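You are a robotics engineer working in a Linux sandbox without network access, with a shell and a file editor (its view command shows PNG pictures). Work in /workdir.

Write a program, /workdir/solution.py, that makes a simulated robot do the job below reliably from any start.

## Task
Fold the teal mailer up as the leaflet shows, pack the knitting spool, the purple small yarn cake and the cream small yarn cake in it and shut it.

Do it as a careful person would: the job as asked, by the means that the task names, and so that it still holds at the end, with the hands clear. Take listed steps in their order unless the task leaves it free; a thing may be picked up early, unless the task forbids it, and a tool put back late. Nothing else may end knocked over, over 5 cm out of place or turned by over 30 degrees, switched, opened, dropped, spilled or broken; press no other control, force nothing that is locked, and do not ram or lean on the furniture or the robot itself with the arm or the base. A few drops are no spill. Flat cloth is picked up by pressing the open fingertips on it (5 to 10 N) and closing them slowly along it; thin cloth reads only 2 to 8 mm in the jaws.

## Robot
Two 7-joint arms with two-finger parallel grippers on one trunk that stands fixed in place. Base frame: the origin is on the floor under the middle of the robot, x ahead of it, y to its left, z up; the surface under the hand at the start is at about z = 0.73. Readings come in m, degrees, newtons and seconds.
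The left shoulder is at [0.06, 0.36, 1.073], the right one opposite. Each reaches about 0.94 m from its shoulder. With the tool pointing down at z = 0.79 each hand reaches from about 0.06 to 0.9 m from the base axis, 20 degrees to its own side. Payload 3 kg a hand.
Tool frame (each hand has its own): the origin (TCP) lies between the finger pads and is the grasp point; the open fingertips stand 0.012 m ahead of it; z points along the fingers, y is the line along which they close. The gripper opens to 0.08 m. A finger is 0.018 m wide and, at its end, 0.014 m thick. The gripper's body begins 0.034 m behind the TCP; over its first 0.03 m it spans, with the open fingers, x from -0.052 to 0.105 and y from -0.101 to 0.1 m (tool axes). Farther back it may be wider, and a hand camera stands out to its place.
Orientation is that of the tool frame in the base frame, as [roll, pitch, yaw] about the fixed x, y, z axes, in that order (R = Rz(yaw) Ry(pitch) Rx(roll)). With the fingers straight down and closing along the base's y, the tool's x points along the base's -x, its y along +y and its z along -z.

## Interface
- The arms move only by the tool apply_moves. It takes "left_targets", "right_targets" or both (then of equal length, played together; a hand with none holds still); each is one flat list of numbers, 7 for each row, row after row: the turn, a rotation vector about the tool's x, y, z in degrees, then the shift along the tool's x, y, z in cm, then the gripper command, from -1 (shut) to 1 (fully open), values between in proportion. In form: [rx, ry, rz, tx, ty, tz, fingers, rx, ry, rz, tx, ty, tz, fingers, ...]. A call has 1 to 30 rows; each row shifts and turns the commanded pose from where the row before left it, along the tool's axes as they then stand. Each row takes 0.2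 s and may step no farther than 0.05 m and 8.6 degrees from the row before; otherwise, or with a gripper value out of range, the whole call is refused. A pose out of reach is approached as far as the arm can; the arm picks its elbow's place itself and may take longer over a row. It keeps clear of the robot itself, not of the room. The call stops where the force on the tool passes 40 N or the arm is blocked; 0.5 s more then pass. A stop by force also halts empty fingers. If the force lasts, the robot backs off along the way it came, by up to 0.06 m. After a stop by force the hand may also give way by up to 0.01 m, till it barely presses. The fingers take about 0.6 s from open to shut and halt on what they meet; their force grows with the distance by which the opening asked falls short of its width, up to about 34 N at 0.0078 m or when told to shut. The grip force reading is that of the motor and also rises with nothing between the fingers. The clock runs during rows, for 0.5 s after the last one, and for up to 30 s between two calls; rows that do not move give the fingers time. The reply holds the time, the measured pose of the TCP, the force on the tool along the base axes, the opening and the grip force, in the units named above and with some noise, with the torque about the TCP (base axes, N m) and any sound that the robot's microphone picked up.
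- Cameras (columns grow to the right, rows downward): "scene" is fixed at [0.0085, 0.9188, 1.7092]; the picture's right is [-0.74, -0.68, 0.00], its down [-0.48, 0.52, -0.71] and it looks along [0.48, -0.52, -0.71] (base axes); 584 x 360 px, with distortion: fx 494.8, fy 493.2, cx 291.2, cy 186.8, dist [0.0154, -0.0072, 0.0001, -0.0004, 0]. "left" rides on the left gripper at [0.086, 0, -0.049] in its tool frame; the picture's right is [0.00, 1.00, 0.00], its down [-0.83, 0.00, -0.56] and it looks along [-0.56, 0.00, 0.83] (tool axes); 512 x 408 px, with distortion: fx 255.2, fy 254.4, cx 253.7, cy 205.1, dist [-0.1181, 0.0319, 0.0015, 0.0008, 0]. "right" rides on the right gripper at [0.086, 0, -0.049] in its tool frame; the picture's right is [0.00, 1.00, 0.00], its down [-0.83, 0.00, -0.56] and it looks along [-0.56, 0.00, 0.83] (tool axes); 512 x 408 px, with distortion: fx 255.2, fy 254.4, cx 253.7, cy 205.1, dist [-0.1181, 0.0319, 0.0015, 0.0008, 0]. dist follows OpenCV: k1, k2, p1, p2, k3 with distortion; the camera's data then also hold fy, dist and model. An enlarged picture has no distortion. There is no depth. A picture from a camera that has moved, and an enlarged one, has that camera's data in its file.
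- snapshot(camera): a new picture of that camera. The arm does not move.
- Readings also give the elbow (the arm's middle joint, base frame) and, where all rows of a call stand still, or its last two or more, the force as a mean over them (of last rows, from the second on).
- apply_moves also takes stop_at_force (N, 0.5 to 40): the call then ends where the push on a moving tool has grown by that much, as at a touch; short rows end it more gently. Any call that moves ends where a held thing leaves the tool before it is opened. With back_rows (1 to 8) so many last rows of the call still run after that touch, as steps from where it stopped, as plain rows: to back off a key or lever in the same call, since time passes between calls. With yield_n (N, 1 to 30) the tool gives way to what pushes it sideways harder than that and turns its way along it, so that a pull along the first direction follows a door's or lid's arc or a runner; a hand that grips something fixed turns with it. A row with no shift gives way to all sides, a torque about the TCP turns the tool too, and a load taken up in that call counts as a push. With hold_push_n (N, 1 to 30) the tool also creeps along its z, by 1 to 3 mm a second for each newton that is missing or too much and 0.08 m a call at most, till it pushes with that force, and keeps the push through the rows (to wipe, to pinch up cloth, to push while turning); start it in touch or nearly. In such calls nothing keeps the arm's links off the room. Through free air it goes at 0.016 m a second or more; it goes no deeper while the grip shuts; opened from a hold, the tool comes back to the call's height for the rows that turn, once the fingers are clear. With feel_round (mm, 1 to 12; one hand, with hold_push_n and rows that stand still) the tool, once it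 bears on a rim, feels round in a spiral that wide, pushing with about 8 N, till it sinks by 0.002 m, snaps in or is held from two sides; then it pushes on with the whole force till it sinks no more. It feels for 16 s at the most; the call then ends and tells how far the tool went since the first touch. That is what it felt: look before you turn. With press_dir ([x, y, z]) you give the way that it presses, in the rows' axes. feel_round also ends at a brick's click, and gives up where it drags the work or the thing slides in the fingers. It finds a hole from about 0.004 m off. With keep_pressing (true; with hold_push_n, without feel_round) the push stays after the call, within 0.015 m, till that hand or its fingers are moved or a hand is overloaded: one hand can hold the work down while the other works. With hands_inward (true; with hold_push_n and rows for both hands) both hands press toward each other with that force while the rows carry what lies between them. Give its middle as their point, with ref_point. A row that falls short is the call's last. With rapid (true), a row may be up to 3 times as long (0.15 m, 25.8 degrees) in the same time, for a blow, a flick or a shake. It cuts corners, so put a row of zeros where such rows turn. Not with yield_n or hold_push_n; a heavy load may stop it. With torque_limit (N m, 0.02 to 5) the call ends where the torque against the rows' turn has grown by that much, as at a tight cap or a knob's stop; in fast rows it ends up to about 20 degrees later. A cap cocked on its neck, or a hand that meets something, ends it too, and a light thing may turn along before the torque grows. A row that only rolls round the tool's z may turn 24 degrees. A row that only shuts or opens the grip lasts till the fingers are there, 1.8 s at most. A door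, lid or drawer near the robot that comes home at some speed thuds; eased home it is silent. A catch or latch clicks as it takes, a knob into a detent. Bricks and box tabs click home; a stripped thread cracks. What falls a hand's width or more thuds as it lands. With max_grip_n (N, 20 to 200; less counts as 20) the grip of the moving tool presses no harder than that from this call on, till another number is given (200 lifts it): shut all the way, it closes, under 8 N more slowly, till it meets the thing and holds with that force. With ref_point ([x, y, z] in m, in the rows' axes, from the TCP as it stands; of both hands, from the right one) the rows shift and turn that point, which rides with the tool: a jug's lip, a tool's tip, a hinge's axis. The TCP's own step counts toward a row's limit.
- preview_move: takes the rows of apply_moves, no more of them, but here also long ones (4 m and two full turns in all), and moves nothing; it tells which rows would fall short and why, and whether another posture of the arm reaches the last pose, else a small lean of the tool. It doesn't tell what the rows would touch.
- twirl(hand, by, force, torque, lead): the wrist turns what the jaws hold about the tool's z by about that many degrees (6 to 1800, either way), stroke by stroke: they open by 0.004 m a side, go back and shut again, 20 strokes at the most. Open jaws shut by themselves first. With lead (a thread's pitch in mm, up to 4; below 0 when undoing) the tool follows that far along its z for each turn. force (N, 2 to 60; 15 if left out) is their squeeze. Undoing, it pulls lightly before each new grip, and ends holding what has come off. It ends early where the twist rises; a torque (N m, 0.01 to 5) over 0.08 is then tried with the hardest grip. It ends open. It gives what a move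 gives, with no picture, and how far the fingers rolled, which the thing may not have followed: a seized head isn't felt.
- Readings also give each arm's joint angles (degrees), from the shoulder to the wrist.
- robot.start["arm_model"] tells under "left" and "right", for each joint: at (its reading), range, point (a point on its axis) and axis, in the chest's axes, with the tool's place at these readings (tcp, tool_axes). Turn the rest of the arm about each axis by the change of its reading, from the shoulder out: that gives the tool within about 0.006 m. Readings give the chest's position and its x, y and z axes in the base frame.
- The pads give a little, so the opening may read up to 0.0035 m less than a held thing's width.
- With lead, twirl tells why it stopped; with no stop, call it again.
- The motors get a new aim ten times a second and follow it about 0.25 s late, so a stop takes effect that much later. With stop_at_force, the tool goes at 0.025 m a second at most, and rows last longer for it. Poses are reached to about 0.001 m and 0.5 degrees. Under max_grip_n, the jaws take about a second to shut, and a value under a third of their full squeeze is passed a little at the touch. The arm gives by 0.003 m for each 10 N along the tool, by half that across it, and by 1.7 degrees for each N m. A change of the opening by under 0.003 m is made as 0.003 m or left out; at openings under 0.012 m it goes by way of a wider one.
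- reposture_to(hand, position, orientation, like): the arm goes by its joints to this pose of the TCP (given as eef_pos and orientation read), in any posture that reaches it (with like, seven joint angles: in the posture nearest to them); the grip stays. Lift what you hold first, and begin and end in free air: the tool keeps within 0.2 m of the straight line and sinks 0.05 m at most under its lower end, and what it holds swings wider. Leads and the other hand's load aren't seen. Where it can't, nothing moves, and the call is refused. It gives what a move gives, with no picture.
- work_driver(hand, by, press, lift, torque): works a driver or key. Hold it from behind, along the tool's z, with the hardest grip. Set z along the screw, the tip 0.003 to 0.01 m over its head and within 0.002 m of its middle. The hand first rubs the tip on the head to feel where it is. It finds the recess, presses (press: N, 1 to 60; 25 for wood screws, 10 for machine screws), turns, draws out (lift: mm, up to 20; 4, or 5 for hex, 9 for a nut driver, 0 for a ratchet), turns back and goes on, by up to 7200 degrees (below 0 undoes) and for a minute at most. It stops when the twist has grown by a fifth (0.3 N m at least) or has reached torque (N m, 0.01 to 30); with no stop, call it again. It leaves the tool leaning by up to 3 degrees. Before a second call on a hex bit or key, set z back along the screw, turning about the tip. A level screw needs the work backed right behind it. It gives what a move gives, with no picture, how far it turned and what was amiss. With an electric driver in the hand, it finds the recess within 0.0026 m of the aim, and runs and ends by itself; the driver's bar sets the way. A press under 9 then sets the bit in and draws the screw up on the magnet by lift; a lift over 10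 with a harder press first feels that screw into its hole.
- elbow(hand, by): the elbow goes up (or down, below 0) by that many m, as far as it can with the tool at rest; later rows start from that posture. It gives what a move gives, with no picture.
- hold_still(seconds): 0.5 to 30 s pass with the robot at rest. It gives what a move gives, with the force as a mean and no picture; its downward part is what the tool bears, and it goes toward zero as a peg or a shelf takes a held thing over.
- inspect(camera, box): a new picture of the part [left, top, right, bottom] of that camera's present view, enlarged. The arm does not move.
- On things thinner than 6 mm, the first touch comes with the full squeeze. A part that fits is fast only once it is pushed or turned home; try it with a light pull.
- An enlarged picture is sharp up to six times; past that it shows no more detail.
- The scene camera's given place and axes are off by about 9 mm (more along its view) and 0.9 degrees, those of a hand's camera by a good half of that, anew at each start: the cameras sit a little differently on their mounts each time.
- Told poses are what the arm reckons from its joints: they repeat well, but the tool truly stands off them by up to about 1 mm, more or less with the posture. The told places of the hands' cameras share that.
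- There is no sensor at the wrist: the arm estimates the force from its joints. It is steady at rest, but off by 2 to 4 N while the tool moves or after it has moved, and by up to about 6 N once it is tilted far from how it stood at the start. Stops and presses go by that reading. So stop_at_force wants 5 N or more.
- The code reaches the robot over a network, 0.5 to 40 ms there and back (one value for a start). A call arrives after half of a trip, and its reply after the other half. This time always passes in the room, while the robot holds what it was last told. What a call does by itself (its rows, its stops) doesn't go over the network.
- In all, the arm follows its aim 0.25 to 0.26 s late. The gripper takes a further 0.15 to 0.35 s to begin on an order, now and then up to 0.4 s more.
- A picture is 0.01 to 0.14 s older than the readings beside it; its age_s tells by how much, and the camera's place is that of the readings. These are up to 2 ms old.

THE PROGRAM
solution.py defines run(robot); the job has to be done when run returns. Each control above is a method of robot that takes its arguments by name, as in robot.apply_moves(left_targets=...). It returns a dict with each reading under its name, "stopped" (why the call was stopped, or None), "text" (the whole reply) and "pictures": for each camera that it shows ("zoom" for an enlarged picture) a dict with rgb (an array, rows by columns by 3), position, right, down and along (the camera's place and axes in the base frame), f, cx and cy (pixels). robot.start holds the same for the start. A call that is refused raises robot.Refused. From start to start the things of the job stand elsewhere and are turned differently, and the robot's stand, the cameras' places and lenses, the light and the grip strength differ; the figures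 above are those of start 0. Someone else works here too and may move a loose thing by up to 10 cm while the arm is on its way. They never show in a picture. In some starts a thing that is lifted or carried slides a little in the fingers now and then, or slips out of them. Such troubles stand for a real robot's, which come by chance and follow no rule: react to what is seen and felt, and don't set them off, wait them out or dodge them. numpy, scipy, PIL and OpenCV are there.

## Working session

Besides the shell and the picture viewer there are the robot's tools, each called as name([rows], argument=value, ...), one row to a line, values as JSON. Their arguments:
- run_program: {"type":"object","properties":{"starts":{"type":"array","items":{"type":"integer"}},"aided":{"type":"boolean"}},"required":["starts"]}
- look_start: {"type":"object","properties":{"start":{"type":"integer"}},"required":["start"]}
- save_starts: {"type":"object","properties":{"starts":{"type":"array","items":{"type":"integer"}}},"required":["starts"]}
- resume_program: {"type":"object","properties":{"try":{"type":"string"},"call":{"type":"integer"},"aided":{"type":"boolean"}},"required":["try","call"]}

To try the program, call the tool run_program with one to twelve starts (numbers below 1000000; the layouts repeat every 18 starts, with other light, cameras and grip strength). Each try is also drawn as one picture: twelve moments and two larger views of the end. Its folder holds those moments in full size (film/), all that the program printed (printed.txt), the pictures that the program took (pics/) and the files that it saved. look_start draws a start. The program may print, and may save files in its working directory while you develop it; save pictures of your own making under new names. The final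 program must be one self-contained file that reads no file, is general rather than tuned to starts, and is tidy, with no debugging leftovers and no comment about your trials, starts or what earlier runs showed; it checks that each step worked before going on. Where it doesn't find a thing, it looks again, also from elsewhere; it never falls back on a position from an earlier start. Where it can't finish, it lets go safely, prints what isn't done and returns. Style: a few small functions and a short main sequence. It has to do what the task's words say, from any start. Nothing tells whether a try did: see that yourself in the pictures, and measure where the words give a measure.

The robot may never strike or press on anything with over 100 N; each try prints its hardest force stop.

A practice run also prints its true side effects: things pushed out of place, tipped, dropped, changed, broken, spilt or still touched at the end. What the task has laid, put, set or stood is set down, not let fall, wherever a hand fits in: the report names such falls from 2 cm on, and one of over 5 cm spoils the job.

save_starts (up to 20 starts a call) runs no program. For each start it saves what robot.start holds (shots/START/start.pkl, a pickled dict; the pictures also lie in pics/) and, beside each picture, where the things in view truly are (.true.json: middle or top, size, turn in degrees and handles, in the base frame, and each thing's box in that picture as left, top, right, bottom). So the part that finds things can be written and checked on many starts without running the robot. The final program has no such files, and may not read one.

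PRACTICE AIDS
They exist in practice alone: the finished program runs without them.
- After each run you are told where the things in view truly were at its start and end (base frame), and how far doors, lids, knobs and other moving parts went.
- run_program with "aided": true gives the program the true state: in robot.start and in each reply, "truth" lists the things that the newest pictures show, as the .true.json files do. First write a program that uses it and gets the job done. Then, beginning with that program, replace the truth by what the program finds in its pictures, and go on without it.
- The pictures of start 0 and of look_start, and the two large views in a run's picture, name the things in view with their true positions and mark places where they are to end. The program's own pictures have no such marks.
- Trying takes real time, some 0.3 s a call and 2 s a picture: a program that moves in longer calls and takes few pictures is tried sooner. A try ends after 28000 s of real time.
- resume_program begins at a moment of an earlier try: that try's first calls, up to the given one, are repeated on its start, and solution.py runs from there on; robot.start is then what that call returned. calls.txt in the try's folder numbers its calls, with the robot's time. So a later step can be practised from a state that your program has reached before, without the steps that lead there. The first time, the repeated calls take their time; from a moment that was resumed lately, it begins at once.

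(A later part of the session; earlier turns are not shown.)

```bash
cd /workdir && cat dev/src/b_see.py
```

```text
# ---------------------------------------------------------------- seeing

def sample(image, pixels):
    return cv2.remap(image, *np.moveaxis(np.float32(pixels), -1, 0), cv2.INTER_LINEAR)


def spots(frames, rows):
    """The places of points that are given as rows (panel number, u, v, w, 1, ...)."""
    return np.einsum('nij,nj->ni', np.array(list(frames.values()))[np.int32(rows[:, 0]), :3], rows[:, 1:5])


class View:
    """A hand camera's picture, straightened, white-balanced and black where the open fingers are."""

    def __init__(self, picture, mount):
        self.K = np.array([[picture['f'], 0, picture['cx']], [0, picture['fy'], picture['cy']], [0, 0, 1]])
        self.told = 1000 * np.array(picture['position']), np.column_stack([picture[k] for k in ('right', 'down', 'along')])
        self.remount(mount)
        rgb = cv2.undistort(np.float32(picture['rgb']), self.K, np.float64(picture['dist']))
        down, right = np.indices(rgb.shape[:2]) - self.K[1::-1, 2, None, None]
        self.clear = np.float32((down < 60) | (np.abs(right) < 78))
        grey = rgb[(rgb.min(2) > 0.68 * rgb.max(2)) & (rgb.max(2) > 40) & (rgb.max(2) < 245)]
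        self.rgb = rgb * np.median(grey[:, 1:2] / grey, axis=0) * self.clear[..., None]
        r, g, b = cv2.split(cv2.GaussianBlur(self.rgb, (0, 0), 0.8))
        self.teal = np.float32((r < 0.62 * g - 1) & (b > 0.6 * g) & (b < 1.6 * g))
        self.green = self.rgb[..., 1] - self.rgb[..., 0]
        detail = np.abs(cv2.GaussianBlur(rgb[..., 1], (0, 0), 0.6) - cv2.GaussianBlur(rgb[..., 1], (0, 0), 1.4))
        self.rough = cv2.medianBlur(np.uint8(np.clip(10 * detail / np.median(detail), 0, 255)), 7) / np.float32(10)

    def remount(self, mount):
        """Shift and turn the camera from its told place."""
        place, axes = self.told
        self.place, self.axes = place + axes @ mount[:3], axes @ cv2.Rodrigues(np.radians(mount[3:]))[0]

    def pixels(self, points):
        seen = (points - self.place) @ self.axes @ self.K.T
        return seen[..., :2] / np.maximum(seen[..., 2:], 10)

    def point(self, pixel, height):
        ray = self.axes @ np.linalg.solve(self.K, [*pixel, 1])
        return self.place + ray * (TABLE + height - self.place[2]) / ray[2]

    def above(self, corner, size, height):
        """Red, green, blue and roughness on a level plane: a row for each mm of x and a column for each mm of y."""
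        x, y = np.mgrid[:size[0], :size[1]]
        pixels = self.pixels(np.dstack([x + corner[0], y + corner[1], 0 * x + TABLE + height]))
        return sample(np.dstack([self.rgb, self.rough]), pixels)

    def faces(self, frames):
        """For each panel the corners (u, v, w, 1) of the face that is turned to the camera, and their pixels."""
        for name, T in frames.items():
            face = np.array([(u, v, SKIN * np.sign(T[:3, 2] @ (self.place - T[:3, 3])), 1) for u, v in PANELS[name][3]])
            yield face, self.pixels(face @ T[:3].T)

    def silhouette(self, frames):
        mask = np.zeros(self.teal.shape, np.uint8)
        for _, corners in self.faces(frames):
            cv2.fillPoly(mask, [np.int32(16 * corners)], 1, shift=4)
        return cv2.morphologyEx(mask, cv2.MORPH_CLOSE, np.ones((3, 3), np.uint8))

    def cover(self, frames):
        """How many more teal pixels than others the mailer would cover."""
        covered = self.silhouette(frames) > 0
        return 2 * self.teal[covered].sum() - self.clear[covered].sum()

    def rim(self, frames, window):
        """Points of the silhouette's edge with their normals, the nearest teal edges along those, and how far off."""
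        rows = []
        for i, ((face, corners), T) in enumerate(zip(self.faces(frames), frames.values())):
            sight = T[:3] @ face.mean(0) - self.place
            if abs(sight @ T[:3, 2]) < 0.15 * np.linalg.norm(sight):   # seen edge-on, it shows its brown cut
                continue
            sense = np.sign(cv2.contourArea(np.float32(corners), True))
            for a, b, side in zip(face, np.roll(face, -1, 0), np.roll(corners, -1, 0) - corners):
                length = np.linalg.norm(side)
                for p in np.linspace(a, b, int(min(length, 400) / 4) + 2)[1:-1]:
                    rows.append([i, *p, *(sense * side[::-1] * [1, -1] / length)])
        rows = np.reshape(rows, (-1, 7))
        at, normal = self.pixels(spots(frames, rows)), rows[:, 5:]

        def along(image, t):
            return sample(image, at[:, None] + t[..., None] * normal[:, None])
        keep = along(self.clear * (1 - self.silhouette(frames)), np.array([2.0, 4.0])).min(1) > 0.9
        t = np.arange(-window - 2.5, window + 3)
        keep &= along(self.clear, t).min(1) > 0.9
        teal = along(self.teal, t) > 0.5
        edge = teal[:, :-3] & teal[:, 1:-2] & ~teal[:, 2:-1] & ~teal[:, 3:]
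        near = (t[1:-2] + 0.5)[np.argmin(np.abs(t[1:-2] + 0.5) + 99 * ~edge, 1)]
        green = along(self.green, near[:, None] + np.arange(-3, 2.1, 0.5))
        share = np.clip((green - green[:, -1:]) / np.maximum(green[:, :1] - green[:, -1:], 1), 0, 1)
        off = np.where(edge.any(1), near - 3.25 + 0.5 * share.sum(1), np.nan)
        return rows[keep], (at + off[:, None] * normal)[keep], off[keep]


def cover(views, box):
    frames = box.frames()
    return sum(view.cover(frames) for view in views)


def search(views, box, free):
    """Step the free figures till the model covers the teal in the views best."""
    best = cover(views, box)
    for step in (32, 16, 8, 4, 2):
        for _ in range(8):
            before = best
            for name in free:
                for sign in (1, -1) if name in PLACE else (1, -1, -2, -3):
                    trial = box.changed({name: box[name] + sign * step * (0.5 if name == 'yaw' else 1)})
                    score = cover(views, trial) if name in PLACE or -25 < trial[name] < 115 else best
                    if score > best + 25:
                        box, best = trial, score
            if best == before:
                break
    return box


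def refine(views, box, free, cameras=()):
    """Fit the model to the teal edges; `cameras` lists the views of each camera whose mount is fitted too.

    Gives the model, the share of its edge that matches, and the mounts."""
    start = np.r_[[box[name] for name in free], np.zeros(6 * len(cameras))]
    doubt = np.r_[np.full(len(free), 6.0), [5, 5, 5, 0.5, 0.5, 0.5] * len(cameras)]

    def frames_at(x):
        for group, mount in zip(cameras, x[len(free):].reshape(-1, 6)):
            for view in group:
                view.remount(mount)
        return box.changed(zip(free, x)).frames()

    def misfit(x):
        frames = frames_at(x)
        return np.concatenate([(x - start) / doubt] + [
            ((view.pixels(spots(frames, rows)) - edge) * rows[:, 5:]).sum(1)[np.isfinite(off)]
            for view, (rows, edge, off) in zip(views, rims)])
    x = start
    for window in (10, 6, 3, 2):
        rims = [view.rim(frames_at(x), window) for view in views]
        x = least_squares(misfit, x, loss='cauchy', f_scale=window / 4, max_nfev=8).x
    off = np.concatenate([view.rim(frames_at(x), 2)[2] for view in views])
    return box.changed(zip(free, x)), np.sum(np.abs(off) < 1.5) / max(len(off), 100), x[len(free):].reshape(-1, 6)


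def locate(views, box):
    """The model moved to the largest patch of teal, in the turn that suits it best."""
    count, _, stats, middles = cv2.connectedComponentsWithStats(np.uint8(views[0].teal))
    if count < 2:
        return box
    middle = views[0].point(middles[1 + np.argmax(stats[1:, 4])], 3)[:2]
    tries = [box.changed(zip(PLACE, (*middle - 50 * cs(yaw + 90), yaw))) for yaw in range(-240, 120, 15)]
    tries = sorted(tries, key=lambda b: cover(views, b))[-4:]
    return max((search(views, b, PLACE) for b in tries), key=lambda b: cover(views, b))


def fit(views, box, angles):
    """The model that suits the views, and its match; where that is poor, the mailer is sought anew."""
    free = tuple(dict.fromkeys([*PLACE, *angles, 'lid']))
    best = refine(views, search(views, box, free), free)[:2]
    if best[1] < 0.7:
        best = max(best, refine(views, search(views, locate(views, box), free), free)[:2], key=lambda found: found[1])
    return best


def table_edge(view):
    """The x of the table's near edge: the wooden floor shows before it."""
    r, g, b, _ = cv2.split(view.above((250, -400), (400, 900), 0))
    wood = np.sum(r > 1.25 * b + 5, 1) / (np.sum(r > 0.7 * g + 5, 1) + 200)
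    return 250 + np.argmax(np.convolve(wood, [-1] * 10 + [1] * 10, 'same')[:-12])


def disc(diameter):
    kernel = cv2.getStructuringElement(cv2.MORPH_ELLIPSE, (diameter, diameter))
    return np.float32(kernel) / kernel.sum()


def solid(mask, gaps, bands):
    """The mask with gaps up to that width closed, and without bands up to that width."""
    mask = cv2.morphologyEx(np.uint8(mask), cv2.MORPH_CLOSE, np.uint8(disc(gaps) > 0))
    return cv2.morphologyEx(mask, cv2.MORPH_OPEN, np.uint8(disc(bands) > 0))


def find_cake(yarn):
    """The middle of the round patch of yarn, or None."""
    fill, around = (cv2.filter2D(np.float32(yarn), -1, disc(d), borderType=cv2.BORDER_CONSTANT) for d in (57, 81))
    best = np.unravel_index(np.argmax(cv2.GaussianBlur(fill - around, (0, 0), 2)), fill.shape)
    return (np.array(best), None) if fill[best] > 0.4 else None


def find_purple(image):
    r, g, b, _ = cv2.split(cv2.GaussianBlur(image, (0, 0), 1.5))
    return find_cake((b > 1.35 * g + 2) & (r > g))


def find_cream(image):
    """Cream yarn has much the colour of the table, but is rough."""
    r, g, b, rough = cv2.split(cv2.GaussianBlur(image, (0, 0), 1.5))
    pale = (r > 0.8 * g) & (r < 1.25 * g) & (b > 0.62 * r) & (b < 1.05 * g) & (g > 12)
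    return find_cake(solid(pale & (rough > 1.4), 11, 35))


def find_spool(image):
    """The spool's middle and the way that its pegs point, or None."""
    r, g, b, _ = cv2.split(cv2.GaussianBlur(image, (0, 0), 1))
    red = solid((r * b > 1.3 * g * g + 10) & (r > 1.15 * b) & (r > 1.2 * g) | (r > 2.6 * g + 3) & (r > 2 * b), 5, 13)
    for contour in cv2.findContours(red.T.copy(), cv2.RETR_EXTERNAL, cv2.CHAIN_APPROX_NONE)[0]:
        middle, sides, angle = cv2.minAreaRect(contour)
        if 64 < max(sides) < 105 and 27 < min(sides) < 54 and cv2.contourArea(contour) > 0.78 * np.prod(sides):
            def stripes(a):
                patch = middle + np.mgrid[41:53, -13:14].T @ [cs(a), cs(a + 90)]
                return np.abs(np.diff(np.log(sample(image[..., 2], patch[..., ::-1]) + 15), axis=0)).mean()
            angle += 90 * (sides[1] > sides[0])
            angle = max((angle, angle + 180), key=stripes)
            return middle + 9.5 * cs(angle), angle
    return None
```

```bash
cd /workdir && sed -n 1,420p dev/src/c_ops.py
```

```text
# ---------------------------------------------------------------- looking

def viewpoint(target, heading, lean, distance):
    """The way point from which a hand's camera, on the side `heading`, looks at that x and y of the table."""
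    R = attitude(heading, lean, heading + 180)
    return np.append(target[:2], TABLE) - R @ (distance * np.array([-0.56, 0, 0.83]) + [86, 0, -49]), R, 80


def station(box, hand, swing=0, distance=380):
    """A hand's place for looking at the mailer, high up on its own side."""
    heading = 100 + swing if hand == 'left' else 260 - swing
    return viewpoint(box.world([0, 35, 0]), heading, (350 - distance) / 10, distance)


def survey(rig):
    """Find the flat blank and the table's edge, and learn from the blank how the cameras sit on the hands."""
    for target in ((560, 180), (600, 60), (600, 300)):
        rig.mounts = {h: np.zeros(6) for h in HANDS}
        rig.move(left=viewpoint(target, 180, 15, 420), right=viewpoint((600, -250), 180, 15, 380))
        first = rig.view('left')
        box = locate([first], Mailer.fromkeys([*PANELS, *PLACE], 0.0))
        x, y = np.clip(box.world([0, 50, 0])[:2], (500, 100), (620, 220))
        views = {h: [] for h in HANDS}
        for swing, lean, back, apart in ((0, 12, 0, 135), (160, 12, 60, 135), (80, -3, 0, 0)):
            rig.move(left=viewpoint((x - back, y + apart), 180 - swing, lean, 370),
                     right=viewpoint((x - back, y - apart), 180 + swing, lean, 370))
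            for hand in HANDS:
                views[hand].append(rig.view(hand))
        box, match, mounts = refine(views['left'] + views['right'], box, PLACE, views.values())
        if match > 0.85:
            rig.mounts = dict(zip(HANDS, mounts))
            first.remount(rig.mounts['left'])
            return box, table_edge(first)
    raise Trouble('the flat mailer is not found')


def look(rig, box, *angles):
    """Bring the mailer's place and these angles up to date."""
    for swing, least in ((0, 0.7), (25, 0.7), (0, 0.6)):
        rig.go(**{h: station(box, h, swing) for h in HANDS})
        views = [rig.view(h) for h in HANDS]
        seen, match = fit(views, box, angles)
        if match >= least:
            box.update(seen)
            return views
    raise Trouble('the mailer is not seen in the shape that it should have')


# ---------------------------------------------------------------- holding and sliding

def side_hand(s):
    return 'right' if s > 0 else 'left'


def hold_down(rig, box, hand, spot, R, tool=(0, 0, TIP), newtons=20.0, width=80):
    """Press the fingertips on a panel that lies flat; a leaning hand also shoves it the way that it points."""
    rig.move(**{hand: [box.at([*spot, z], R, width, tool) for z in (110, 16)]})
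    rig.move(step=4, **{hand: box.at([*spot, 8], R, width, tool)})
    unloaded, rig.holder = rig.load(hand), hand
    rig.move(step=3, **{hand: box.at([*spot, -1], R, width, tool)})
    rig.press(hand, newtons, unloaded)
    p, R, _ = rig.aim[hand]
    rig.move(step=2, **{hand: (p + R[:, 2] * [9, 9, 0], R, width)})


def let_go(rig, height=90):
    """Take the hand that holds the mailer off it."""
    hand, rig.holder = rig.holder, None
    if hand:
        rig.lift(hand, 3.5, step=2, loose=2)
        if rig.aim[hand][2] < 40:
            rig.jaws(hand, 40)
        rig.lift(hand, 10, step=5, loose=2)
        rig.lift(hand, height)


def pinch(rig, hand, way, thickness):
    """Grip a standing wall, and press it onto the table."""
    rig.move(**{hand: way[0]})
    rig.move(step=15, **{hand: way[1:]})
    rig.holder = hand
    rig.jaws(hand, 0)
    rig.lift(hand, -4, step=2)
    if abs(rig.width(hand) - thickness) > 1.6:
        raise Trouble('the wall is not between the fingers')


def hold_front(rig, box, s):
    R = attitude(90 - 90 * s, 30, 90 - 90 * s)
    pinch(rig, side_hand(s), [box.at([s * u, v, z], R, 50) for u, v, z in ((66, -90, 130), (56, -60, 75), (56, -56.5, 35))], 3)


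def hold_side(rig, box, s):
    R = attitude(-90, 25, -90)
    pinch(rig, side_hand(s), [box.at([s * 90, v, z], R, 28) for v, z in ((-80, 135), (-45, 72), (-36, 46))], 9.5)


def slide(rig, box, goal, step):
    """Move the holding hand so that the mailer goes along to the goal's x, y and yaw."""
    p, R, w = rig.aim[rig.holder]
    spot, R = box.local(p), rot('z', -box['yaw']) @ R
    places = np.linspace([box[k] for k in PLACE], goal, int(abs(goal[2] - box['yaw']) / 5) + 2)
    rig.move(step=step, **{rig.holder: [box.changed(zip(PLACE, q)).at(spot, R, w, (0, 0, 0)) for q in places]})
    box.update(zip(PLACE, goal))


def bring(rig, box, place):
    """Slide the mailer to that x, y and yaw: while flat under the fingertips, which slip, and later by a wall."""
    gain = 1.0
    for _ in range(12):
        now = np.array([box[k] for k in PLACE])
        if np.all(np.abs(place - now) < (11, 14, 5)):
            return
        way = (place - now) * (1, 1, gain)
        way[2] = np.clip(way[2], -110, 110)
        if box['front'] < 45:
            rig.move(right=station(box, 'right', 0, 450))
            hold_down(rig, box, 'left', (-30, 20), attitude(180), newtons=10)
            slide(rig, box, now + way, 12)
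            box.update(zip(PLACE, place))
        else:
            rig.move(left=station(box.changed({'y': max(box['y'], place[1])}), 'left', 0, 450))
            (hold_side if box['outer', 1] > 80 else hold_front)(rig, box, 1)
            rig.lift('right', 3.5, step=2)
            slide(rig, box, now + way, 20)
            rig.lift('right', -3.5, step=2)
        let_go(rig)
        look(rig, box, 'front')
        if abs(way[2]) > 5:
            gain = 1 / np.clip((box['yaw'] - now[2]) / way[2], 0.25, 1)
    raise Trouble('the mailer does not slide into place')


# ---------------------------------------------------------------- front and back wall

class Flap:
    """A panel that lies flat and turns up about a crease, worked by the outer face of one finger."""

    def __init__(self, box, hand, hinge, out, length, camera, width):
        self.box, self.hand, self.length, self.width = box, hand, length, width
        self.hinge, self.out, self.R = np.array([*hinge, SKIN]), np.append(cs(out), 0), attitude(camera)
        self.tool = (0, -np.sign(self.R[:, 1] @ self.out) * (width / 2 + FINGER), TIP)

    def at(self, ahead, up):
        return self.box.at(self.hinge + ahead * self.out + [0, 0, up], self.R, self.width, self.tool)

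    def arc(self, angle, squeeze=0.0, below=0.0):
        """The finger against the panel's edge, its tip `below` that, pushed in by `squeeze`."""
        c, s = cs(angle)
        if angle > 90:
            return self.at((self.length - below) * c + SKIN * s - squeeze, (self.length - below) * s - SKIN * c)
        return self.at((self.length - squeeze) * c + SKIN * s, (self.length - squeeze) * s - SKIN * c - below)


def prise(rig, flap, angle, squeeze, curl=0.0):
    """Lift a flat panel by the friction of a finger on its edge, so that it stays a little open."""
    hand, length = flap.hand, flap.length
    rig.move(**{hand: [flap.at(length + 8, 110), flap.at(length + 8, 6)]})
    rig.move(step=3, **{hand: flap.at(length + 3, -2.3)})
    rig.move(step=1.5, **{hand: flap.at(length - squeeze, -2.3)})
    steps = np.linspace(0, angle, int(np.radians(angle) * length / 5) + 2)[1:]
    rig.move(step=8, **{hand: [flap.arc(a, squeeze + curl * a / angle) for a in steps]})
    rig.move(step=8, **{hand: [flap.arc(angle - 8, -2), flap.arc(angle - 15, -10), flap.arc(angle / 3, -20)]})


def front_wall(rig, box):
    hold_down(rig, box, 'left', (-30, 35), attitude(-90, 40, 90), (-8, 0, TIP))
    flap, start = Flap(box, 'right', (38, -56.5), -90, 54.5, 0, 80), box['front']
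    if start < 22:
        prise(rig, flap, 70, 5.5)
        start = 28
    else:
        rig.move(right=[flap.at(80, 110), flap.at(80, 30)])
    rig.move(right=flap.arc(start, -14, 9))
    rig.move(step=40, right=[flap.arc(a, 1.5, 9) for a in np.linspace(start, 150, 19)])
    rig.wait(6)
    rig.move(step=40, right=[flap.arc(a, -3, 9) for a in range(142, 60, -10)] + [flap.at(45, 45), flap.at(80, 150)])


def prise_lid(rig, box):
    """The lid is too long to raise the back wall from flat, so its own crease is opened first."""
    flap = Flap(box, 'left', (-10, 111.5), 90, 158.5, 180, 0)
    rig.move(left=flap.at(166, 150))
    hold_down(rig, box, 'right', (15, 82), attitude(60, 32, -120), (-8, 0, TIP), width=45)
    prise(rig, flap, 44, 5.5, 2.5)


def hold_right_side(rig, box):
    hold_down(rig, box, 'right', (180, 0), attitude(0, 15, 0), (3, 0, TIP), newtons=25)


def raise_lid(rig, box):
    """Lift the tuck's edge on one pad, grip it, and swing lid and back wall up, so that a finger fits behind them."""
    def way(angle, reach, width):
        lean = np.interp(angle, [55, 125], [10, -30])
        return box.at([0, *([56.5, SKIN] + reach * cs(angle))], attitude(180, lean, 90), width, (0, width / 2, TIP - 16))
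    hold_right_side(rig, box)
    edge = 55 * cs(box['back']) + 158.5 * cs(box['back'] + box['lid'])
    start, reach = bearing(edge), np.linalg.norm(edge)
    rig.move(left=[way(start + 25, reach + 45, 80), way(start + 2, reach + 14, 80)])
    rig.move(step=4, left=way(start, reach - 7, 80))
    rig.move(step=12, loose=2, left=[way(a, reach - 7, np.interp(a, [55, 75], [80, 0])) for a in np.linspace(start, 75, 16)])
    rig.jaws('left', 0)
    if not 1.5 < rig.width('left') < 4.5:
        raise Trouble('the tuck is not between the fingers')
    rig.move(step=20, left=[way(a, 208, 0) for a in range(80, 121, 5)])
    rig.wait(2)
    rig.move(step=25, left=[way(a, 208, 0) for a in range(115, 64, -5)])
    rig.move(step=15, loose=2, left=[way(65, 208, 0), way(60, 210, 60), way(55, 214, 80), way(58, 275, 80)])


def back_wall(rig, box):
    """Bend the back wall over the base, and meanwhile the lid backward, which keeps it out of the way.

    The left fingertip bears on the lid's root and a little downward, so that the mailer does not slide."""
    def behind(v, z, lean):
        return box.at([15, v, z], attitude(90, lean, 90), 0, (-8, 0, TIP))

    def under(angle, reach=128):
        return box.at([20, *([13, 35] + reach * cs(angle))], attitude(-90, 40, -90), 0, (-7, 0, TIP))
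    hold_right_side(rig, box)
    rig.move(left=[behind(*k) for k in ((265, 230, -5), (265, 95, -5), (235, 62, 8), (190, 52, 22), (140, 50, 30))])
    arc = [behind(*([56.5, SKIN] + reach * cs(angle)), 30) for angle, reach in np.linspace((52, 65), (146, 60), 13)]
    rig.move(step=12, left=arc)
    if rig.load('left') < 4:
        raise Trouble('the back wall is not under the fingers')
    let_go(rig, 80)
    rig.move(right=[box.at([170, -130, 110], attitude(-45, 10, -90), 0), under(168, 200), under(172)])
    rig.move(step=25, right=[under(a) for a in range(164, 103, -10)])
    rig.wait(2)
    rig.move(step=12, left=arc[:3:-1] + [behind(110, 58, 30), behind(190, 60, 20)])
    rig.move(right=box.at([150, -150, 200], attitude(-90), 80), left=behind(230, 240, -5))


# ---------------------------------------------------------------- ears and side walls

def ears(rig, box, s):
    """Bend both ears of side s into the box, the back one with a finger's outer face."""
    def back(a, gap=0.0, z=30.0, r=38.0):
        heading, (u, v) = 90 - s * (90 + min(a, 90)), [90, 56.5] + r * cs(-a) + (SKIN + gap) * cs(90 - a)
        return box.at([s * u, v, z], attitude(heading, 30, heading), 80, (-7 * np.clip(a / 10 - 9, 0, 1), s * 54, TIP))

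    def front(a, gap=0.0, z=28.0, r=38.0):
        u, v = [90, -56.5] + r * cs(a) + (SKIN + gap + np.abs(cs(a)) @ [8.6, 7]) * cs(a - 90)
        return box.at([s * u, v, z], attitude(-90), 80, (0, s * 47, TIP))
    hand = side_hand(s)
    hold_front(rig, box, -s)
    for name, way, entry in (('back ear', back, [back(0, 15, 150, 90), back(0, 15, 32, 70), back(0, 15)]),
                             ('front ear', front, [front(0, 20, 80), front(0, 20)])):
        if box[name, s] < 65:
            rig.move(**{hand: entry})
            rig.move(step=15, **{hand: [way(a) for a in np.linspace(0, 150, 15)]})
            rig.wait(2)
            rig.move(step=15, **{hand: [way(a) for a in range(140, 89, -10)] + [way(90, 25), way(90, 25, 75)]})


def raise_side(rig, box, s):
    """The holder tips side s off the table, so that a finger gets under its edge and swings it up."""
    hand, holder = side_hand(s), rig.holder
    flap, held = Flap(box, hand, (s * 93.4, 0), 90 - 90 * s, 114.3, -90, 40), rig.aim[holder]
    tip, pivot = rot('z', box['yaw']) @ rot('y', -4 * s) @ rot('z', -box['yaw']), box.world([-s * 93.4, 0, 0])
    rig.move(**{hand: flap.at(130, 90), holder: (pivot + tip @ (held[0] - pivot) + [0, 0, 4], tip @ held[1], 0)})
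    rig.move(**{hand: flap.at(124, 5)})
    rig.move(step=3, **{hand: [flap.at(118, 3), flap.at(110, 3)]})
    rig.move(step=2, turn=1, **{hand: flap.arc(10, 5, 17), holder: held})
    rig.move(step=15, **{hand: [flap.arc(a, np.interp(a, [10, 60], [5, 8]), 15) for a in range(15, 96, 5)]})


def roll_over(rig, box, s):
    """The inboard fingertip turns the inner wall down, while the other finger backs the outer wall."""
    def way(bend, reach, lean, backing):
        slope = 91 + bend
        clear = 0.3 + FINGER * max(0, cs(slope + lean)[1])
        u, z = [92.4, 56.2] + 6.7 * cs(91 + bend / 2) + reach * cs(slope) + clear * cs(slope - 90)
        width = 40 if bend <= 90 else (94.7 + backing - u) / cs(lean)[0]
        return box.at([s * u, 0, z], attitude(-90, lean, 90 - 90 * s), width, (0, s * width / 2, TIP))
    keys = [(15, 38, 0, 0), (45, 34, 8, 0), (70, 28, 16, 0), (90, 24, 22, 8), (110, 24, 22, 2), (130, 31, 17, 0), (148, 42, 6, 0)]
    hand = side_hand(s)
    if box['outer', s] > 25:   # it has sprung back part way, or stands without its tabs being home
        keys = keys[4:] if box['outer', s] < 80 else keys[6:]
        wide = [box.at([s * u, 0, z], attitude(-90, 22, 90 - 90 * s), 80, (0, -s * 40, TIP)) for u, z in ((150, 130), (140, 36), (97, 41))]
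        rig.move(**{hand: wide[0]})
        rig.move(step=8, loose=3, **{hand: wide[1:] + [way(*keys[0])]})
    for first, last in zip(keys, keys[1:]):
        rig.move(step=8, loose=3, **{hand: [way(*k) for k in np.linspace(first, last, 5)]})


def latch(rig, box, s, home):
    """Squeeze the doubled wall and press its ridge with the palm, by turns, till `home` clicks have been heard."""
    def astride(u, z, width):
        return box.at([s * u, 0, z], attitude(-90), width)
    hand = side_hand(s)
    rig.move(step=2, turn=2, loose=3, **{hand: astride(83.5, 18, 22)})
    for _ in range(5):
        rig.move(step=2, loose=3, **{hand: astride(88, 19.5, 14)})
        unloaded = np.clip(rig.load(hand), -3, 3)
        rig.jaws(hand, 0, 8)
        rig.move(step=3, loose=3, **{hand: [astride(89.5, 18, 13)] * 4 + [astride(89.5, 10, 13)]})
        rig.press(hand, 27, unloaded)
        for width in (0, 13):
            if rig.clicks < home:
                rig.jaws(hand, width, 6)
        rig.press(hand, 27, unloaded)
        if rig.clicks >= home:
            break
    rig.jaws(hand, 24, 3)
    rig.move(step=4, loose=3, **{hand: astride(90, 20, 24)})
    rig.move(**{hand: astride(90, 100, 24)})


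def side_wall(rig, box, s, home):
    hold_front(rig, box, -s)
    if box['outer', s] < 25:
        raise_side(rig, box, s)
    roll_over(rig, box, s)
    latch(rig, box, s, home)
    box.update({'front': 89.5, 'back': 89, ('front ear', s): 89.5, ('back ear', s): 89.5, ('ridge', s): 90, ('inner', s): 90})


# ---------------------------------------------------------------- packing

class Thing:
    """What goes into the box: how it is found and held, where it is let go, and where it is then pushed."""

    def __init__(self, name, finder, width, hold, height, lean, spot, turn, end):
        self.name, self.finder, self.width, self.hold, self.height = name, finder, width, hold, height
        self.lean, self.spot, self.turn, self.end = lean, spot, turn, end

    def find(self, view, low, high):
        """Its x and y and the way it points, if it shows between those two corners."""
        found = self.finder(view.above(low, np.int32(high - low), self.height + 5))
        return found and (low + found[0], found[1])


THINGS = (Thing('the knitting spool', find_spool, 34, 0, 16, 0, (38, 1), 0, 58),
          Thing('the purple yarn cake', find_purple, 54, 40, 26, 20, (-29, 23), 0, -48),
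          Thing('the cream yarn cake', find_cream, 54, 40, 26, 20, (-5.5, -18), 12, -5.5))
SHOULDER = np.array([60, -360])


def seek(rig, thing, edge):
    """Find the thing on the table and look at it from close by; also gives where the other things are."""
    low, high = np.array([edge + 5, -470]), np.array([880, 40])
    for *target, turn in ((min(edge + 210, 690), -200, 0), (edge + 150, -340, 40), (edge + 150, -70, -40), (760, -220, 25)):
        rig.move(right=viewpoint(target, 180, 12, 370))
        view = rig.view('right')
        places = {t: t.find(view, low, high) for t in THINGS[THINGS.index(thing):]}
        found = places.pop(thing)
        for _ in range(3 if found else 0):
            rough = found[0]
            lean = np.interp(np.linalg.norm(rough - SHOULDER), (650, 910), (20, -15))
            rig.move(right=viewpoint(rough, bearing(SHOULDER - rough) + turn, lean, 225 if rough[1] < -40 else 300))
            found = thing.find(rig.view('right'), np.maximum(rough - 140, low), np.minimum(rough + 140, high))
            if not found:
                break
            if np.linalg.norm(found[0] - rough) < 20:
                return *found, [p[0] for p in places.values() if p]
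    raise Trouble(f'{thing.name} is not found')


def grasp_attitude(thing, middle, pointing, others):
    """An attitude within reach that keeps fingers and camera off the other things."""
    home, distance = bearing(SHOULDER - middle), np.linalg.norm(SHOULDER - middle)
    if pointing is not None:
        return attitude(home + (pointing - home + 90) % 180 - 90, np.clip((distance - 755) / 3.5, 0, 20), home)

    def room(heading):
        parts = [(middle + 42 * cs(heading + 90), 20), (middle - 42 * cs(heading + 90), 20), (middle + 120 * cs(heading), 35)]
        return min([28] + [np.linalg.norm(p - q) - size for p, size in parts for q in others])
    turns = (0, -25, 25, -50, 50, -75, 75) if distance > 520 else (75, -75, 100, -100, 50, -50)
    heading = max((home + turn for turn in turns), key=room)
    return attitude(heading, thing.lean, heading)


def holding(rig, thing):
    return abs(rig.width('right') - (thing.hold or thing.width)) < 4 and rig.reply['right_grasp_force'] > 1.5


def set_down(rig, thing, way):
    """Lower the thing till it stands, and open the jaws."""
    p, R, _ = way
    try:
        rig.move(step=5, stop_at_force=10, right=(p, R, thing.hold))
    except Trouble:
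        if rig.pose('right')[0][2] > p[2] + 14:
            raise
    rig.jaws('right', thing.width + 6)
    rig.lift('right', 62 - thing.height, step=20)


def pack(rig, box, thing, edge):
    """Take the thing, set it down in the box where the jaws have room, and push it on to its place."""
    rig.move(left=station(box, 'left', 0, 450))
    middle, pointing, others = seek(rig, thing, edge)
    R = grasp_attitude(thing, middle, pointing, others)
    grasp = np.append(middle, TABLE + thing.height) - TIP * R[:, 2]
    rig.move(right=[(grasp + [0, 0, z], R, thing.width + 16) for z in (90, 34)])
    rig.move(step=5, stop_at_force=10, right=(grasp, R, thing.width + 16))
    rig.jaws('right', thing.hold, 6)
    rig.lift('right', 75, step=25, loose=2)
    if not holding(rig, thing):
        raise Trouble(f'{thing.name} is not between the fingers')
    heading = thing.turn - 90
    upright = attitude(heading, bearing((-R[2, 2], -R[2, 0])), heading)

    def way(u, z, width, v=thing.spot[1]):
        return box.at([u, v, z], upright, width)
    carried = [rig.aim['right']] + [way(u, 100, thing.hold, -15) for u in (220, thing.spot[0])] + [way(thing.spot[0], thing.height + 62, thing.hold)]
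    rig.move(step=35, right=carried)
    try:
        set_down(rig, thing, way(thing.spot[0], thing.height - 1, 0))
    except Trouble:
        if holding(rig, thing):
            rig.move(step=35, right=carried[::-1])
            set_down(rig, thing, (grasp, R, 0))
        raise
    push = thing.end - thing.spot[0]
    if push:
```

```bash
cd /workdir && sed -n 418,620p dev/src/c_ops.py; echo -----; cat dev/tap.py; echo -----; cat dev/mk.py; echo ----; cat dev/log.py
```

```text
        raise
    push = thing.end - thing.spot[0]
    if push:
        u, back = thing.spot[0] - np.sign(push) * (thing.width / 2 + FINGER), -8 * np.sign(push)
        rig.move(step=15, right=[way(u + back, 62, 0)] * 3 + [way(u + back, thing.height - 1, 0)])
        rig.move(step=5, right=[way(u + share * push, thing.height - 1, 0) for share in (1, 0.7)])
    rig.lift('right', 80)
    rig.move(right=way(120, 170, 80, -25))


def packed(box, thing, views):
    """Whether the thing shows at its place in the box."""
    goal = box.world([thing.end, thing.spot[1], 0])[:2]
    found = (thing.find(view, goal - 80, goal + 80) for view in views)
    return any(f and np.linalg.norm(f[0] - goal) < 18 for f in found)


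# ---------------------------------------------------------------- the lid

class LidFlap:
    """A wing (s = 1 or -1) or the tuck (s = 0) of the standing lid, and the hand that folds it."""

    def __init__(self, box, s):
        c, n = cs(box['back'] + box['lid'])
        along, self.normal, self.box, self.hand = np.array([0, c, n]), np.array([0, -n, c]), box, side_hand(s)
        if s:
            self.out, self.length, self.lead, self.angle = np.array([s, 0, 0]), 45.0, -7, box['wing', s]
            self.crease = [s * 81.9, 57, 56.3] + 72 * along
            c, n = cs(25)
            x, z = n * self.out - c * along, -c * self.out - n * along
        else:
            self.out, self.length, self.lead, self.angle = along, 48.8, 0, box['tuck']
            self.crease = [0, 57, 56.3] + 109.7 * along
            x, z = np.array([-1, 0, 0]), -along
        self.R = np.column_stack([x, np.cross(z, x), z])

    def point(self, out, ahead):
        return self.crease + out * self.out + ahead * self.normal

    def pinch(self, angle, reach, width, push=0.0):
        """The jaws on the flap's two faces, `reach` from its crease."""
        spin = Rot.from_rotvec(np.cross(self.out, self.normal) * angle, degrees=True).as_matrix()
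        return self.box.at(self.point(*(reach * cs(angle) - [push, 0])), spin @ self.R, width)

    def edge(self, angle, push):
        """The end of the front finger on the flap's edge, and past a right angle its corner on the flap."""
        width, front = self.length - 4, np.sign(self.R[:, 1] @ self.normal)
        out, ahead = self.length * cs(angle) - [0, 9] if angle < 90 else (self.length - 9) * cs(angle)
        return self.box.at(self.point(out + SKIN * cs(angle)[1] - push, ahead), self.R, width, (self.lead, front * width / 2, TIP))

    def squeeze(self, depth, width):
        """The jaws over both the lid and the folded flap."""
        return self.box.at(self.point(-depth, width / 2 - SKIN), self.R, width, (self.lead, 0, TIP))


def crease(rig, flap, push, depth, width):
    """Bend the flap a little in the jaws, push it round by its edge and squeeze it against the lid."""
    def go(way, **options):
        rig.move(loose=4, **{flap.hand: way}, **options)
    start = max(flap.angle, 21)
    go(flap.pinch(0, 110, 40))
    if flap.angle < 12:
        go(flap.pinch(0, 20, 40), step=15)
        go([flap.pinch(0, 20, 0)] * 5)
        if abs(rig.width(flap.hand) - 3) > 1.6:
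            raise Trouble('the flap is not between the fingers')
        go([flap.pinch(a, 20, 0, push) for a in range(0, 50, 7)])
        go([flap.pinch(a, 20, 0) for a in (42, 35, 28, 22)] + [flap.pinch(22, 20, 40)] * 4 + [flap.pinch(21, 65, 40)])
    go(flap.edge(start, -12), step=20)
    go([flap.edge(start, 0)] + [flap.edge(max(start, a), 1 + push) for a in range(21, 118, 6)], step=6)
    go([flap.squeeze(*k) for k in np.linspace((20, flap.length - 7), (depth, width), 6)] + [flap.squeeze(depth, width)] * 3)


def wing(rig, box, s):
    flap = LidFlap(box, s)
    rig.move(**{flap.hand: station(box, flap.hand, 0, 450)})
    hold_side(rig, box, -s)
    crease(rig, flap, 0, 30, 18)
    rig.wait(3)
    rig.move(step=15, loose=4, **{flap.hand: [flap.squeeze(30, 45)] * 3 + [flap.squeeze(depth, 55) for depth in (15, -15, -70)]})


def shut(rig, box):
    """Swing the lid down in the grip that creases the tuck, then steer the tuck in behind the front wall."""
    def on_lid(slope, reach, tilt, width, press=0.0):
        """The rear fingertip on the lid, which stands at `slope` from shut; the tool at `tilt` to the lid."""
        v, z = [57, 56.3] + reach * cs(180 - slope) + (SKIN - press) * cs(90 - slope)
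        return box.at([0, v, z], attitude(180, 90 - slope - tilt, -90), width, (0, max(width, 5.2) / 2, TIP))

    def steering(slope, reach, tuck):
        """The upright tool astride the lid's corner, its front finger holding the tuck at that angle."""
        c, n = cs(slope)
        return on_lid(slope, reach, 90 - slope, (109.7 - reach) * (c + n * np.tan(np.radians(slope + 90 - tuck))) + SKIN * (1 + n))
    slope, away = 180 - box['back'] - box['lid'], station(box, 'right', 0, 450)
    if slope > 65:
        rig.move(left=station(box, 'left', 0, 450))
        hold_side(rig, box, 1)
        crease(rig, LidFlap(box, 0), 1, 38, 16)
        rig.jaws('left', 0, 6)
        if not 4.3 < rig.width('left') < 10:
            raise Trouble('the tuck is not folded over')
        let_go(rig, 15)
        rig.move(right=[box.at([190, -70, 130], attitude(-90, 25, -90), 40), away])
        rig.move(step=15, turn=6, left=[on_lid(a, 72, 0, 0) for a in np.linspace(slope, 36, 13)])
        opening = [(72, 0, 14)] * 3 + [(72, 15, 22), (70, 30, 34), (66, 45, 44), (62, 54, 52)]
        rig.move(step=6, turn=5, loose=4, left=[on_lid(36, *k) for k in opening])
    else:   # the lid has sprung back part way
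        rig.move(right=away, left=on_lid(slope, 62, 90 - slope, 80, press=-90))
        rig.move(step=8, loose=4, left=[on_lid(a, 62, 90 - a, 80) for a in (slope + 10, 36)] + [on_lid(36, 62, 54, 52)] * 3)
    rig.move(step=4, loose=4, left=[steering(*k) for k in ((33, 60, 112), (28, 58, 113), (23, 58, 111), (19, 58, 104), (15, 58, 95))])
    rig.move(step=2, loose=4, left=[on_lid(a, 58, 90 - a, 62) for a in (10, 5, 0)])
    rig.move(step=1, loose=4, left=on_lid(0, 58, 90, 62, press=4))
    rig.wait(3)
    rig.move(step=2, loose=4, left=[on_lid(a, 58, 90 - a, 70) for a in (0, 6)])
    rig.move(step=4, loose=4, left=[on_lid(a, 58, 90 - a, 80) for a in (12, 20, 30, 40)])
    rig.lift('left', 70)


# ---------------------------------------------------------------- the job

def back_off(rig):
    """Open both hands and draw them back from whatever they touch, the holding hand last."""
    for hand in sorted(HANDS, key=lambda h: h == rig.holder):
        p, R, width = rig.aim[hand]
        with suppress(Trouble):
            if hand == rig.holder:
                let_go(rig)
            elif p[2] < TABLE + 230:
                rig.jaws(hand, min(max(width, rig.width(hand)) + 20, 80))
                rig.move(step=15, loose=3, **{hand: (p - 60 * R[:, 2], R, rig.aim[hand][2])})


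def attempt(rig, box, place, action, expected, check=None):
    """Act and look, till the angles in `expected`, given as name: (value, tolerance), are seen."""
    why = 'it did not stay as it should'
    for _ in range(4):
        try:
            if place:
                bring(rig, box, place)
            action()
            box.update({name: value for name, (value, _) in expected.items()})
            let_go(rig)
        except Trouble as trouble:
            why = trouble
            back_off(rig)
        views = look(rig, box, *expected)
        if all(abs(box[name] - value) < most for name, (value, most) in expected.items()) and (not check or check(views)):
            return
    raise Trouble(why)


def steps(rig, box, edge):
    """The job's steps: a name, the place where both hands reach the work, the action, and what is to be seen then."""
    def both(part, *angle):
        return {(part, s): angle for s in (1, -1)}
    place = (min(edge + 110, 595), 178, -50)
    yield 'the front wall', place, lambda: front_wall(rig, box), {'front': (83, 14), **both('front ear', -6, 25)}
    yield "the lid's crease", place, lambda: prise_lid(rig, box), {'lid': (14, 8)}
    yield 'raising the lid', place, lambda: raise_lid(rig, box), {'back': (40, 16), 'lid': (28, 16)}
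    yield 'the back wall', place, lambda: back_wall(rig, box), {'back': (82, 12), 'lid': (-13, 11), 'front': (80, 20), **both('back ear', -6, 25)}
    place = (min(edge + 150, 602), 260, -90)
    for s in (-1, 1):
        yield f'the {side_hand(s)} ears', place, lambda: ears(rig, box, s), {(ear, s): (90, 25) for ear in ('front ear', 'back ear')}
    for s in (1, -1):
        home = rig.clicks + 2
        yield f'the {side_hand(s)} wall', place, lambda: side_wall(rig, box, s, home), {('outer', s): (89.6, 8)}, lambda _: rig.clicks >= home
    place = (place[0], 170, -78)
    for thing in THINGS:
        yield f'packing {thing.name}', place, lambda: pack(rig, box, thing, edge), {}, lambda views: packed(box, thing, views)
    for s in (1, -1):
        yield f'the {side_hand(s)} wing', place, lambda: wing(rig, box, s), {('wing', s): (92, 20)}
    yield 'shutting the lid', None, lambda: shut(rig, box), {'lid': (91, 5), 'tuck': (96, 25)}


def run(robot):
    rig, name = Rig(robot), 'finding the mailer'
    try:
        box, edge = survey(rig)
        for name, *step in steps(rig, box, edge):
            attempt(rig, box, *step)
        print('The mailer is folded, packed and shut.')
    except Trouble as why:
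        print(f'Not done, from this step on: {name} ({why}).')
        back_off(rig)
-----


# ======== development wrapper
import pickle, time
np.set_printoptions(precision=1, suppress=True, linewidth=200)
REC = dict(pics=[], looks=[], states=[], calls=[]); DEV = dict(calls=0, step='survey', T={}, items=[])
TN = {'front': 'front wall', 'back': 'back wall', 'lid': 'lid', 'tuck': 'tuck flap'}
for _s in (1, -1):
    for _k, _n in (('front ear', 'front ear'), ('back ear', 'back ear'), ('outer', 'outer wall'), ('ridge', 'wall top'), ('inner', 'inner wall'), ('wing', 'lid wing')):
        TN[_k, _s] = side_hand(_s) + ' ' + _n
_print = print; LOG = []
def print(*a, **k):
    LOG.append(' '.join(map(str, a)))
    if 'DONE' in LOG[-1]: _print(LOG[-1][:200])
def short(k): return k if isinstance(k, str) else 'LR'[k[1] > 0] + ''.join(w[0] for w in k[0].split())
class Tap:
    def __init__(s, r): s.r, s.start, s.Refused = r, r.start, r.Refused
    def __getattr__(s, k):
        f = getattr(s.r, k)
        def call(**a):
            r = f(**a); DEV['calls'] += 1; DEV['clock'] = r.get('clock', DEV.get('clock'))
            if k == 'snapshot':
                t = r.get('truth') or []; t = t['things'] if isinstance(t, dict) else t
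                REC['pics'].append(dict(hand=a['camera'], step=DEV['step'], pic=r['pictures'][a['camera']], truth=t, call=DEV['calls']))
                DEV['T'].update({e['name']: e for e in t})
                DEV['items'] += [e for e in t if 'cake' in e['name'] or 'spool' in e['name']]
            else:
                DEV['T'] = {}; DEV['items'] = []
                for line in r['text'].split('\n'):
                    if line.startswith('heard') or 'out of reach' in line: print('    ~', DEV['calls'], line[:150])
                if r.get('stopped'): print('    !', DEV['calls'], r['stopped'][:110])
            return r
        return call
def true_box(T):
    m = T.get('teal mailer')
    if not m: return None
    b = Mailer(x=1000 * m['centre'][0], y=1000 * m['centre'][1], yaw=m['yaw'])
    for s in (1, -1):
        ax = T.get('teal mailer ' + TN['outer', s], {}).get('axis')
        if ax and abs(np.hypot(*ax[:2]) - 1) < 0.01:
            d = (bearing(ax) + 90 * s - b['yaw'] + 180) % 360 - 180
            if abs(d) < 0.8: b['yaw'] += d; break
    b.update({k: T['teal mailer ' + n]['now'] for k, n in TN.items() if 'teal mailer ' + n in T})
    return b
def tell(tag, box, angles=()):
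    t = true_box(DEV['T']); out = f"  {tag} c{DEV['calls']} t{DEV.get('clock') or 0:.0f} q{DEV['q']:.2f} at {box['x']:.0f},{box['y']:.0f},{box['yaw']:.1f}"
    if t:
        out += f" err {t.local(box.world([0, 0, 0]))[:2]} {(box['yaw'] - t['yaw'] + 180) % 360 - 180:.1f} "
        out += ' '.join(f"{short(k)}={box[k]:.0f}/{t.get(k, np.nan):.0f}" for k in PANELS if k in angles or (k != 'base' and abs(t.get(k, box[k]) - box[k]) > 6))
        inside = {tuple(t.local(1000 * np.array(e['centre'])).round().astype(int).tolist()) + (round(e['yaw'] - t['yaw']) % 180 if 'spool' in e['name'] else 'c', e['tilt']) for e in DEV['items']}
        out += ''.join(f' {i}' for i in inside if abs(i[0]) < 100 and abs(i[1]) < 70)
    else: out += ' ' + ' '.join(f'{short(k)}={box[k]:.0f}' for k in angles)
    print(out)
_refine, _look, _seek, _survey, _holding, _packed = refine, look, seek, survey, holding, packed
def refine(*a, **k):
    r = _refine(*a, **k); DEV['q'] = r[1]
    if r[1] < 0.7: print(f'    low match {r[1]:.2f}')
    return r
def look(rig, box, *angles):
    n = len(REC['pics']); REC['looks'].append(dict(before=dict(box), angles=angles, first=n, step=DEV['step'], mounts=rig.mounts))
    v = _look(rig, box, *angles); REC['looks'][-1].update(after=dict(box), last=len(REC['pics'])); tell('look', box, angles); return v
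def survey(rig):
    box, edge = _survey(rig); tell(f'survey edge {edge}', box); print('   mounts', *rig.mounts.values()); return box, edge
def seek(rig, thing, edge):
    r = _seek(rig, thing, edge)
    if DEV['items']:
        e = min(DEV['items'], key=lambda e: np.linalg.norm(1000 * np.array(e['centre'][:2]) - r[0]))
        print('  seek', r[0], 'err', r[0] - 1000 * np.array(e['centre'][:2]), r[1] and round((r[1] - e['yaw'] + 90) % 360 - 90), 'z', e['centre'][2], 'tilt', e['tilt'])
    else: print('  seek', r[0], r[1])
    return r
def holding(rig, thing):
    print(f"  holding {rig.width('right'):.1f} {rig.reply['right_grasp_force']}"); return _holding(rig, thing)
def packed(box, thing, views):
    goal = box.world([thing.end, thing.spot[1], 0])[:2]
    print('  packed?', *[f and box.local(np.append(f[0], 0))[:2] for f in (thing.find(v, goal - 80, goal + 80) for v in views)])
    return _packed(box, thing, views)
_back_off = back_off
def back_off(rig):
    import sys
    print('    back off:', str(sys.exc_info()[1])[:90]); _back_off(rig)
_move = Rig.move
def move(rig, *a, **k):
    import sys
    f = sys._getframe(1)
    while f.f_code.co_name in ('lift', 'jaws', 'move', 'go'): f = f.f_back
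    try: return _move(rig, *a, **k)
    finally:
        REC['calls'].append(dict(call=DEV['calls'], t=DEV.get('clock'), by=f.f_code.co_name, hands=[h for h in HANDS if h in k], box=dict(DEV.get('box') or {}), aim=dict(rig.aim),
                                 reply={k: v for k, v in rig.reply.items() if k.startswith(HANDS)}))
Rig.move = move
def run(robot):
    rig, name = Rig(Tap(robot)), 'survey'
    try:
        if RESUME:
            st = pickle.loads(bytes.fromhex(RESUME)); box, edge = Mailer(st['box']), st['edge']; rig.mounts = st['mounts']; DEV['calls'] = st['call']
        else: box, edge = survey(rig)
        skip = bool(RESUME); DEV['box'] = box
        for name, *step in steps(rig, box, edge):
            if skip:
                if name != st['name']: continue
                skip, rig.holder, rig.aim = False, st['holder'], st['aim']
            DEV['step'] = name; print(name)
            REC['states'].append(dict(name=name, box=dict(box), edge=edge, mounts=rig.mounts, holder=rig.holder, aim=dict(rig.aim), call=DEV['calls']))
            attempt(rig, box, *step)
            if name == UNTIL: return
        print('DONE')
    except Trouble as why:
        print(f'NOT DONE: {name} ({why})'); back_off(rig)
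    finally:
        pickle.dump(REC, open('rec.pkl', 'wb')); open('log.txt', 'w').write('\n'.join(LOG) + '\n')
-----
"""mk.py [final] | [run_folder step_name] [until=name]"""
import sys,pickle,os,py_compile
os.chdir('/workdir'); a=sys.argv[1:]
src=''.join(open(f'dev/src/{f}.py').read() for f in('a_core','b_see','c_ops'))
if a!=['final']:
    until=[x[6:] for x in a if x.startswith('until=')]; a=[x for x in a if not x.startswith('until=')]; res=None
    if a:
        st=[s for s in pickle.load(open(f'runs/{a[0]}/rec.pkl','rb'))['states'] if a[1] in s['name']][0]; res=pickle.dumps(st).hex(); print('resume',a[0],'call',st['call'],st['name'])
    src+=open('dev/tap.py').read()+f'RESUME = {res!r}\nUNTIL = {(until or [None])[0]!r}\n'
    if os.path.exists('dev/extra.py'): src+=open('dev/extra.py').read()
open('solution.py','w').write(src); py_compile.compile('solution.py',doraise=True)
----
"""log.py run_glob [from step] [to step]: compact log"""
import sys,glob,re
for f in sorted(glob.glob(f'/workdir/runs/{sys.argv[1]}*/log.txt')):
    t=open(f).read(); print('=====',f.split('/')[-2])
    if len(sys.argv)>2 and sys.argv[2]:
        if sys.argv[2] not in t: continue
        t=t[t.index(sys.argv[2]):]
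    if len(sys.argv)>3 and sys.argv[3] in t: t=t[:t.index(sys.argv[3])]
    t=re.sub(r'; the commanded.*|\(the readings.*|; the comm.*','',t); t=t.replace('the held thing left the tool','LEFT').replace('stopped in row','row').replace('the force on the tool passed its limit at','F').replace(' out of reach, approached as far as the arm can','')
    t=re.sub(r' +',' ',t); t=t.replace('[ ','[').replace('\n low match',' lm').replace('\n !',' !').replace('\n ~',' ~').replace('\n packed?',' P').replace('\n holding',' H').replace('\n mounts',' M')
    t=re.sub(r' [RL]r=\d+/\d+','',t)
    print(t.strip())
```

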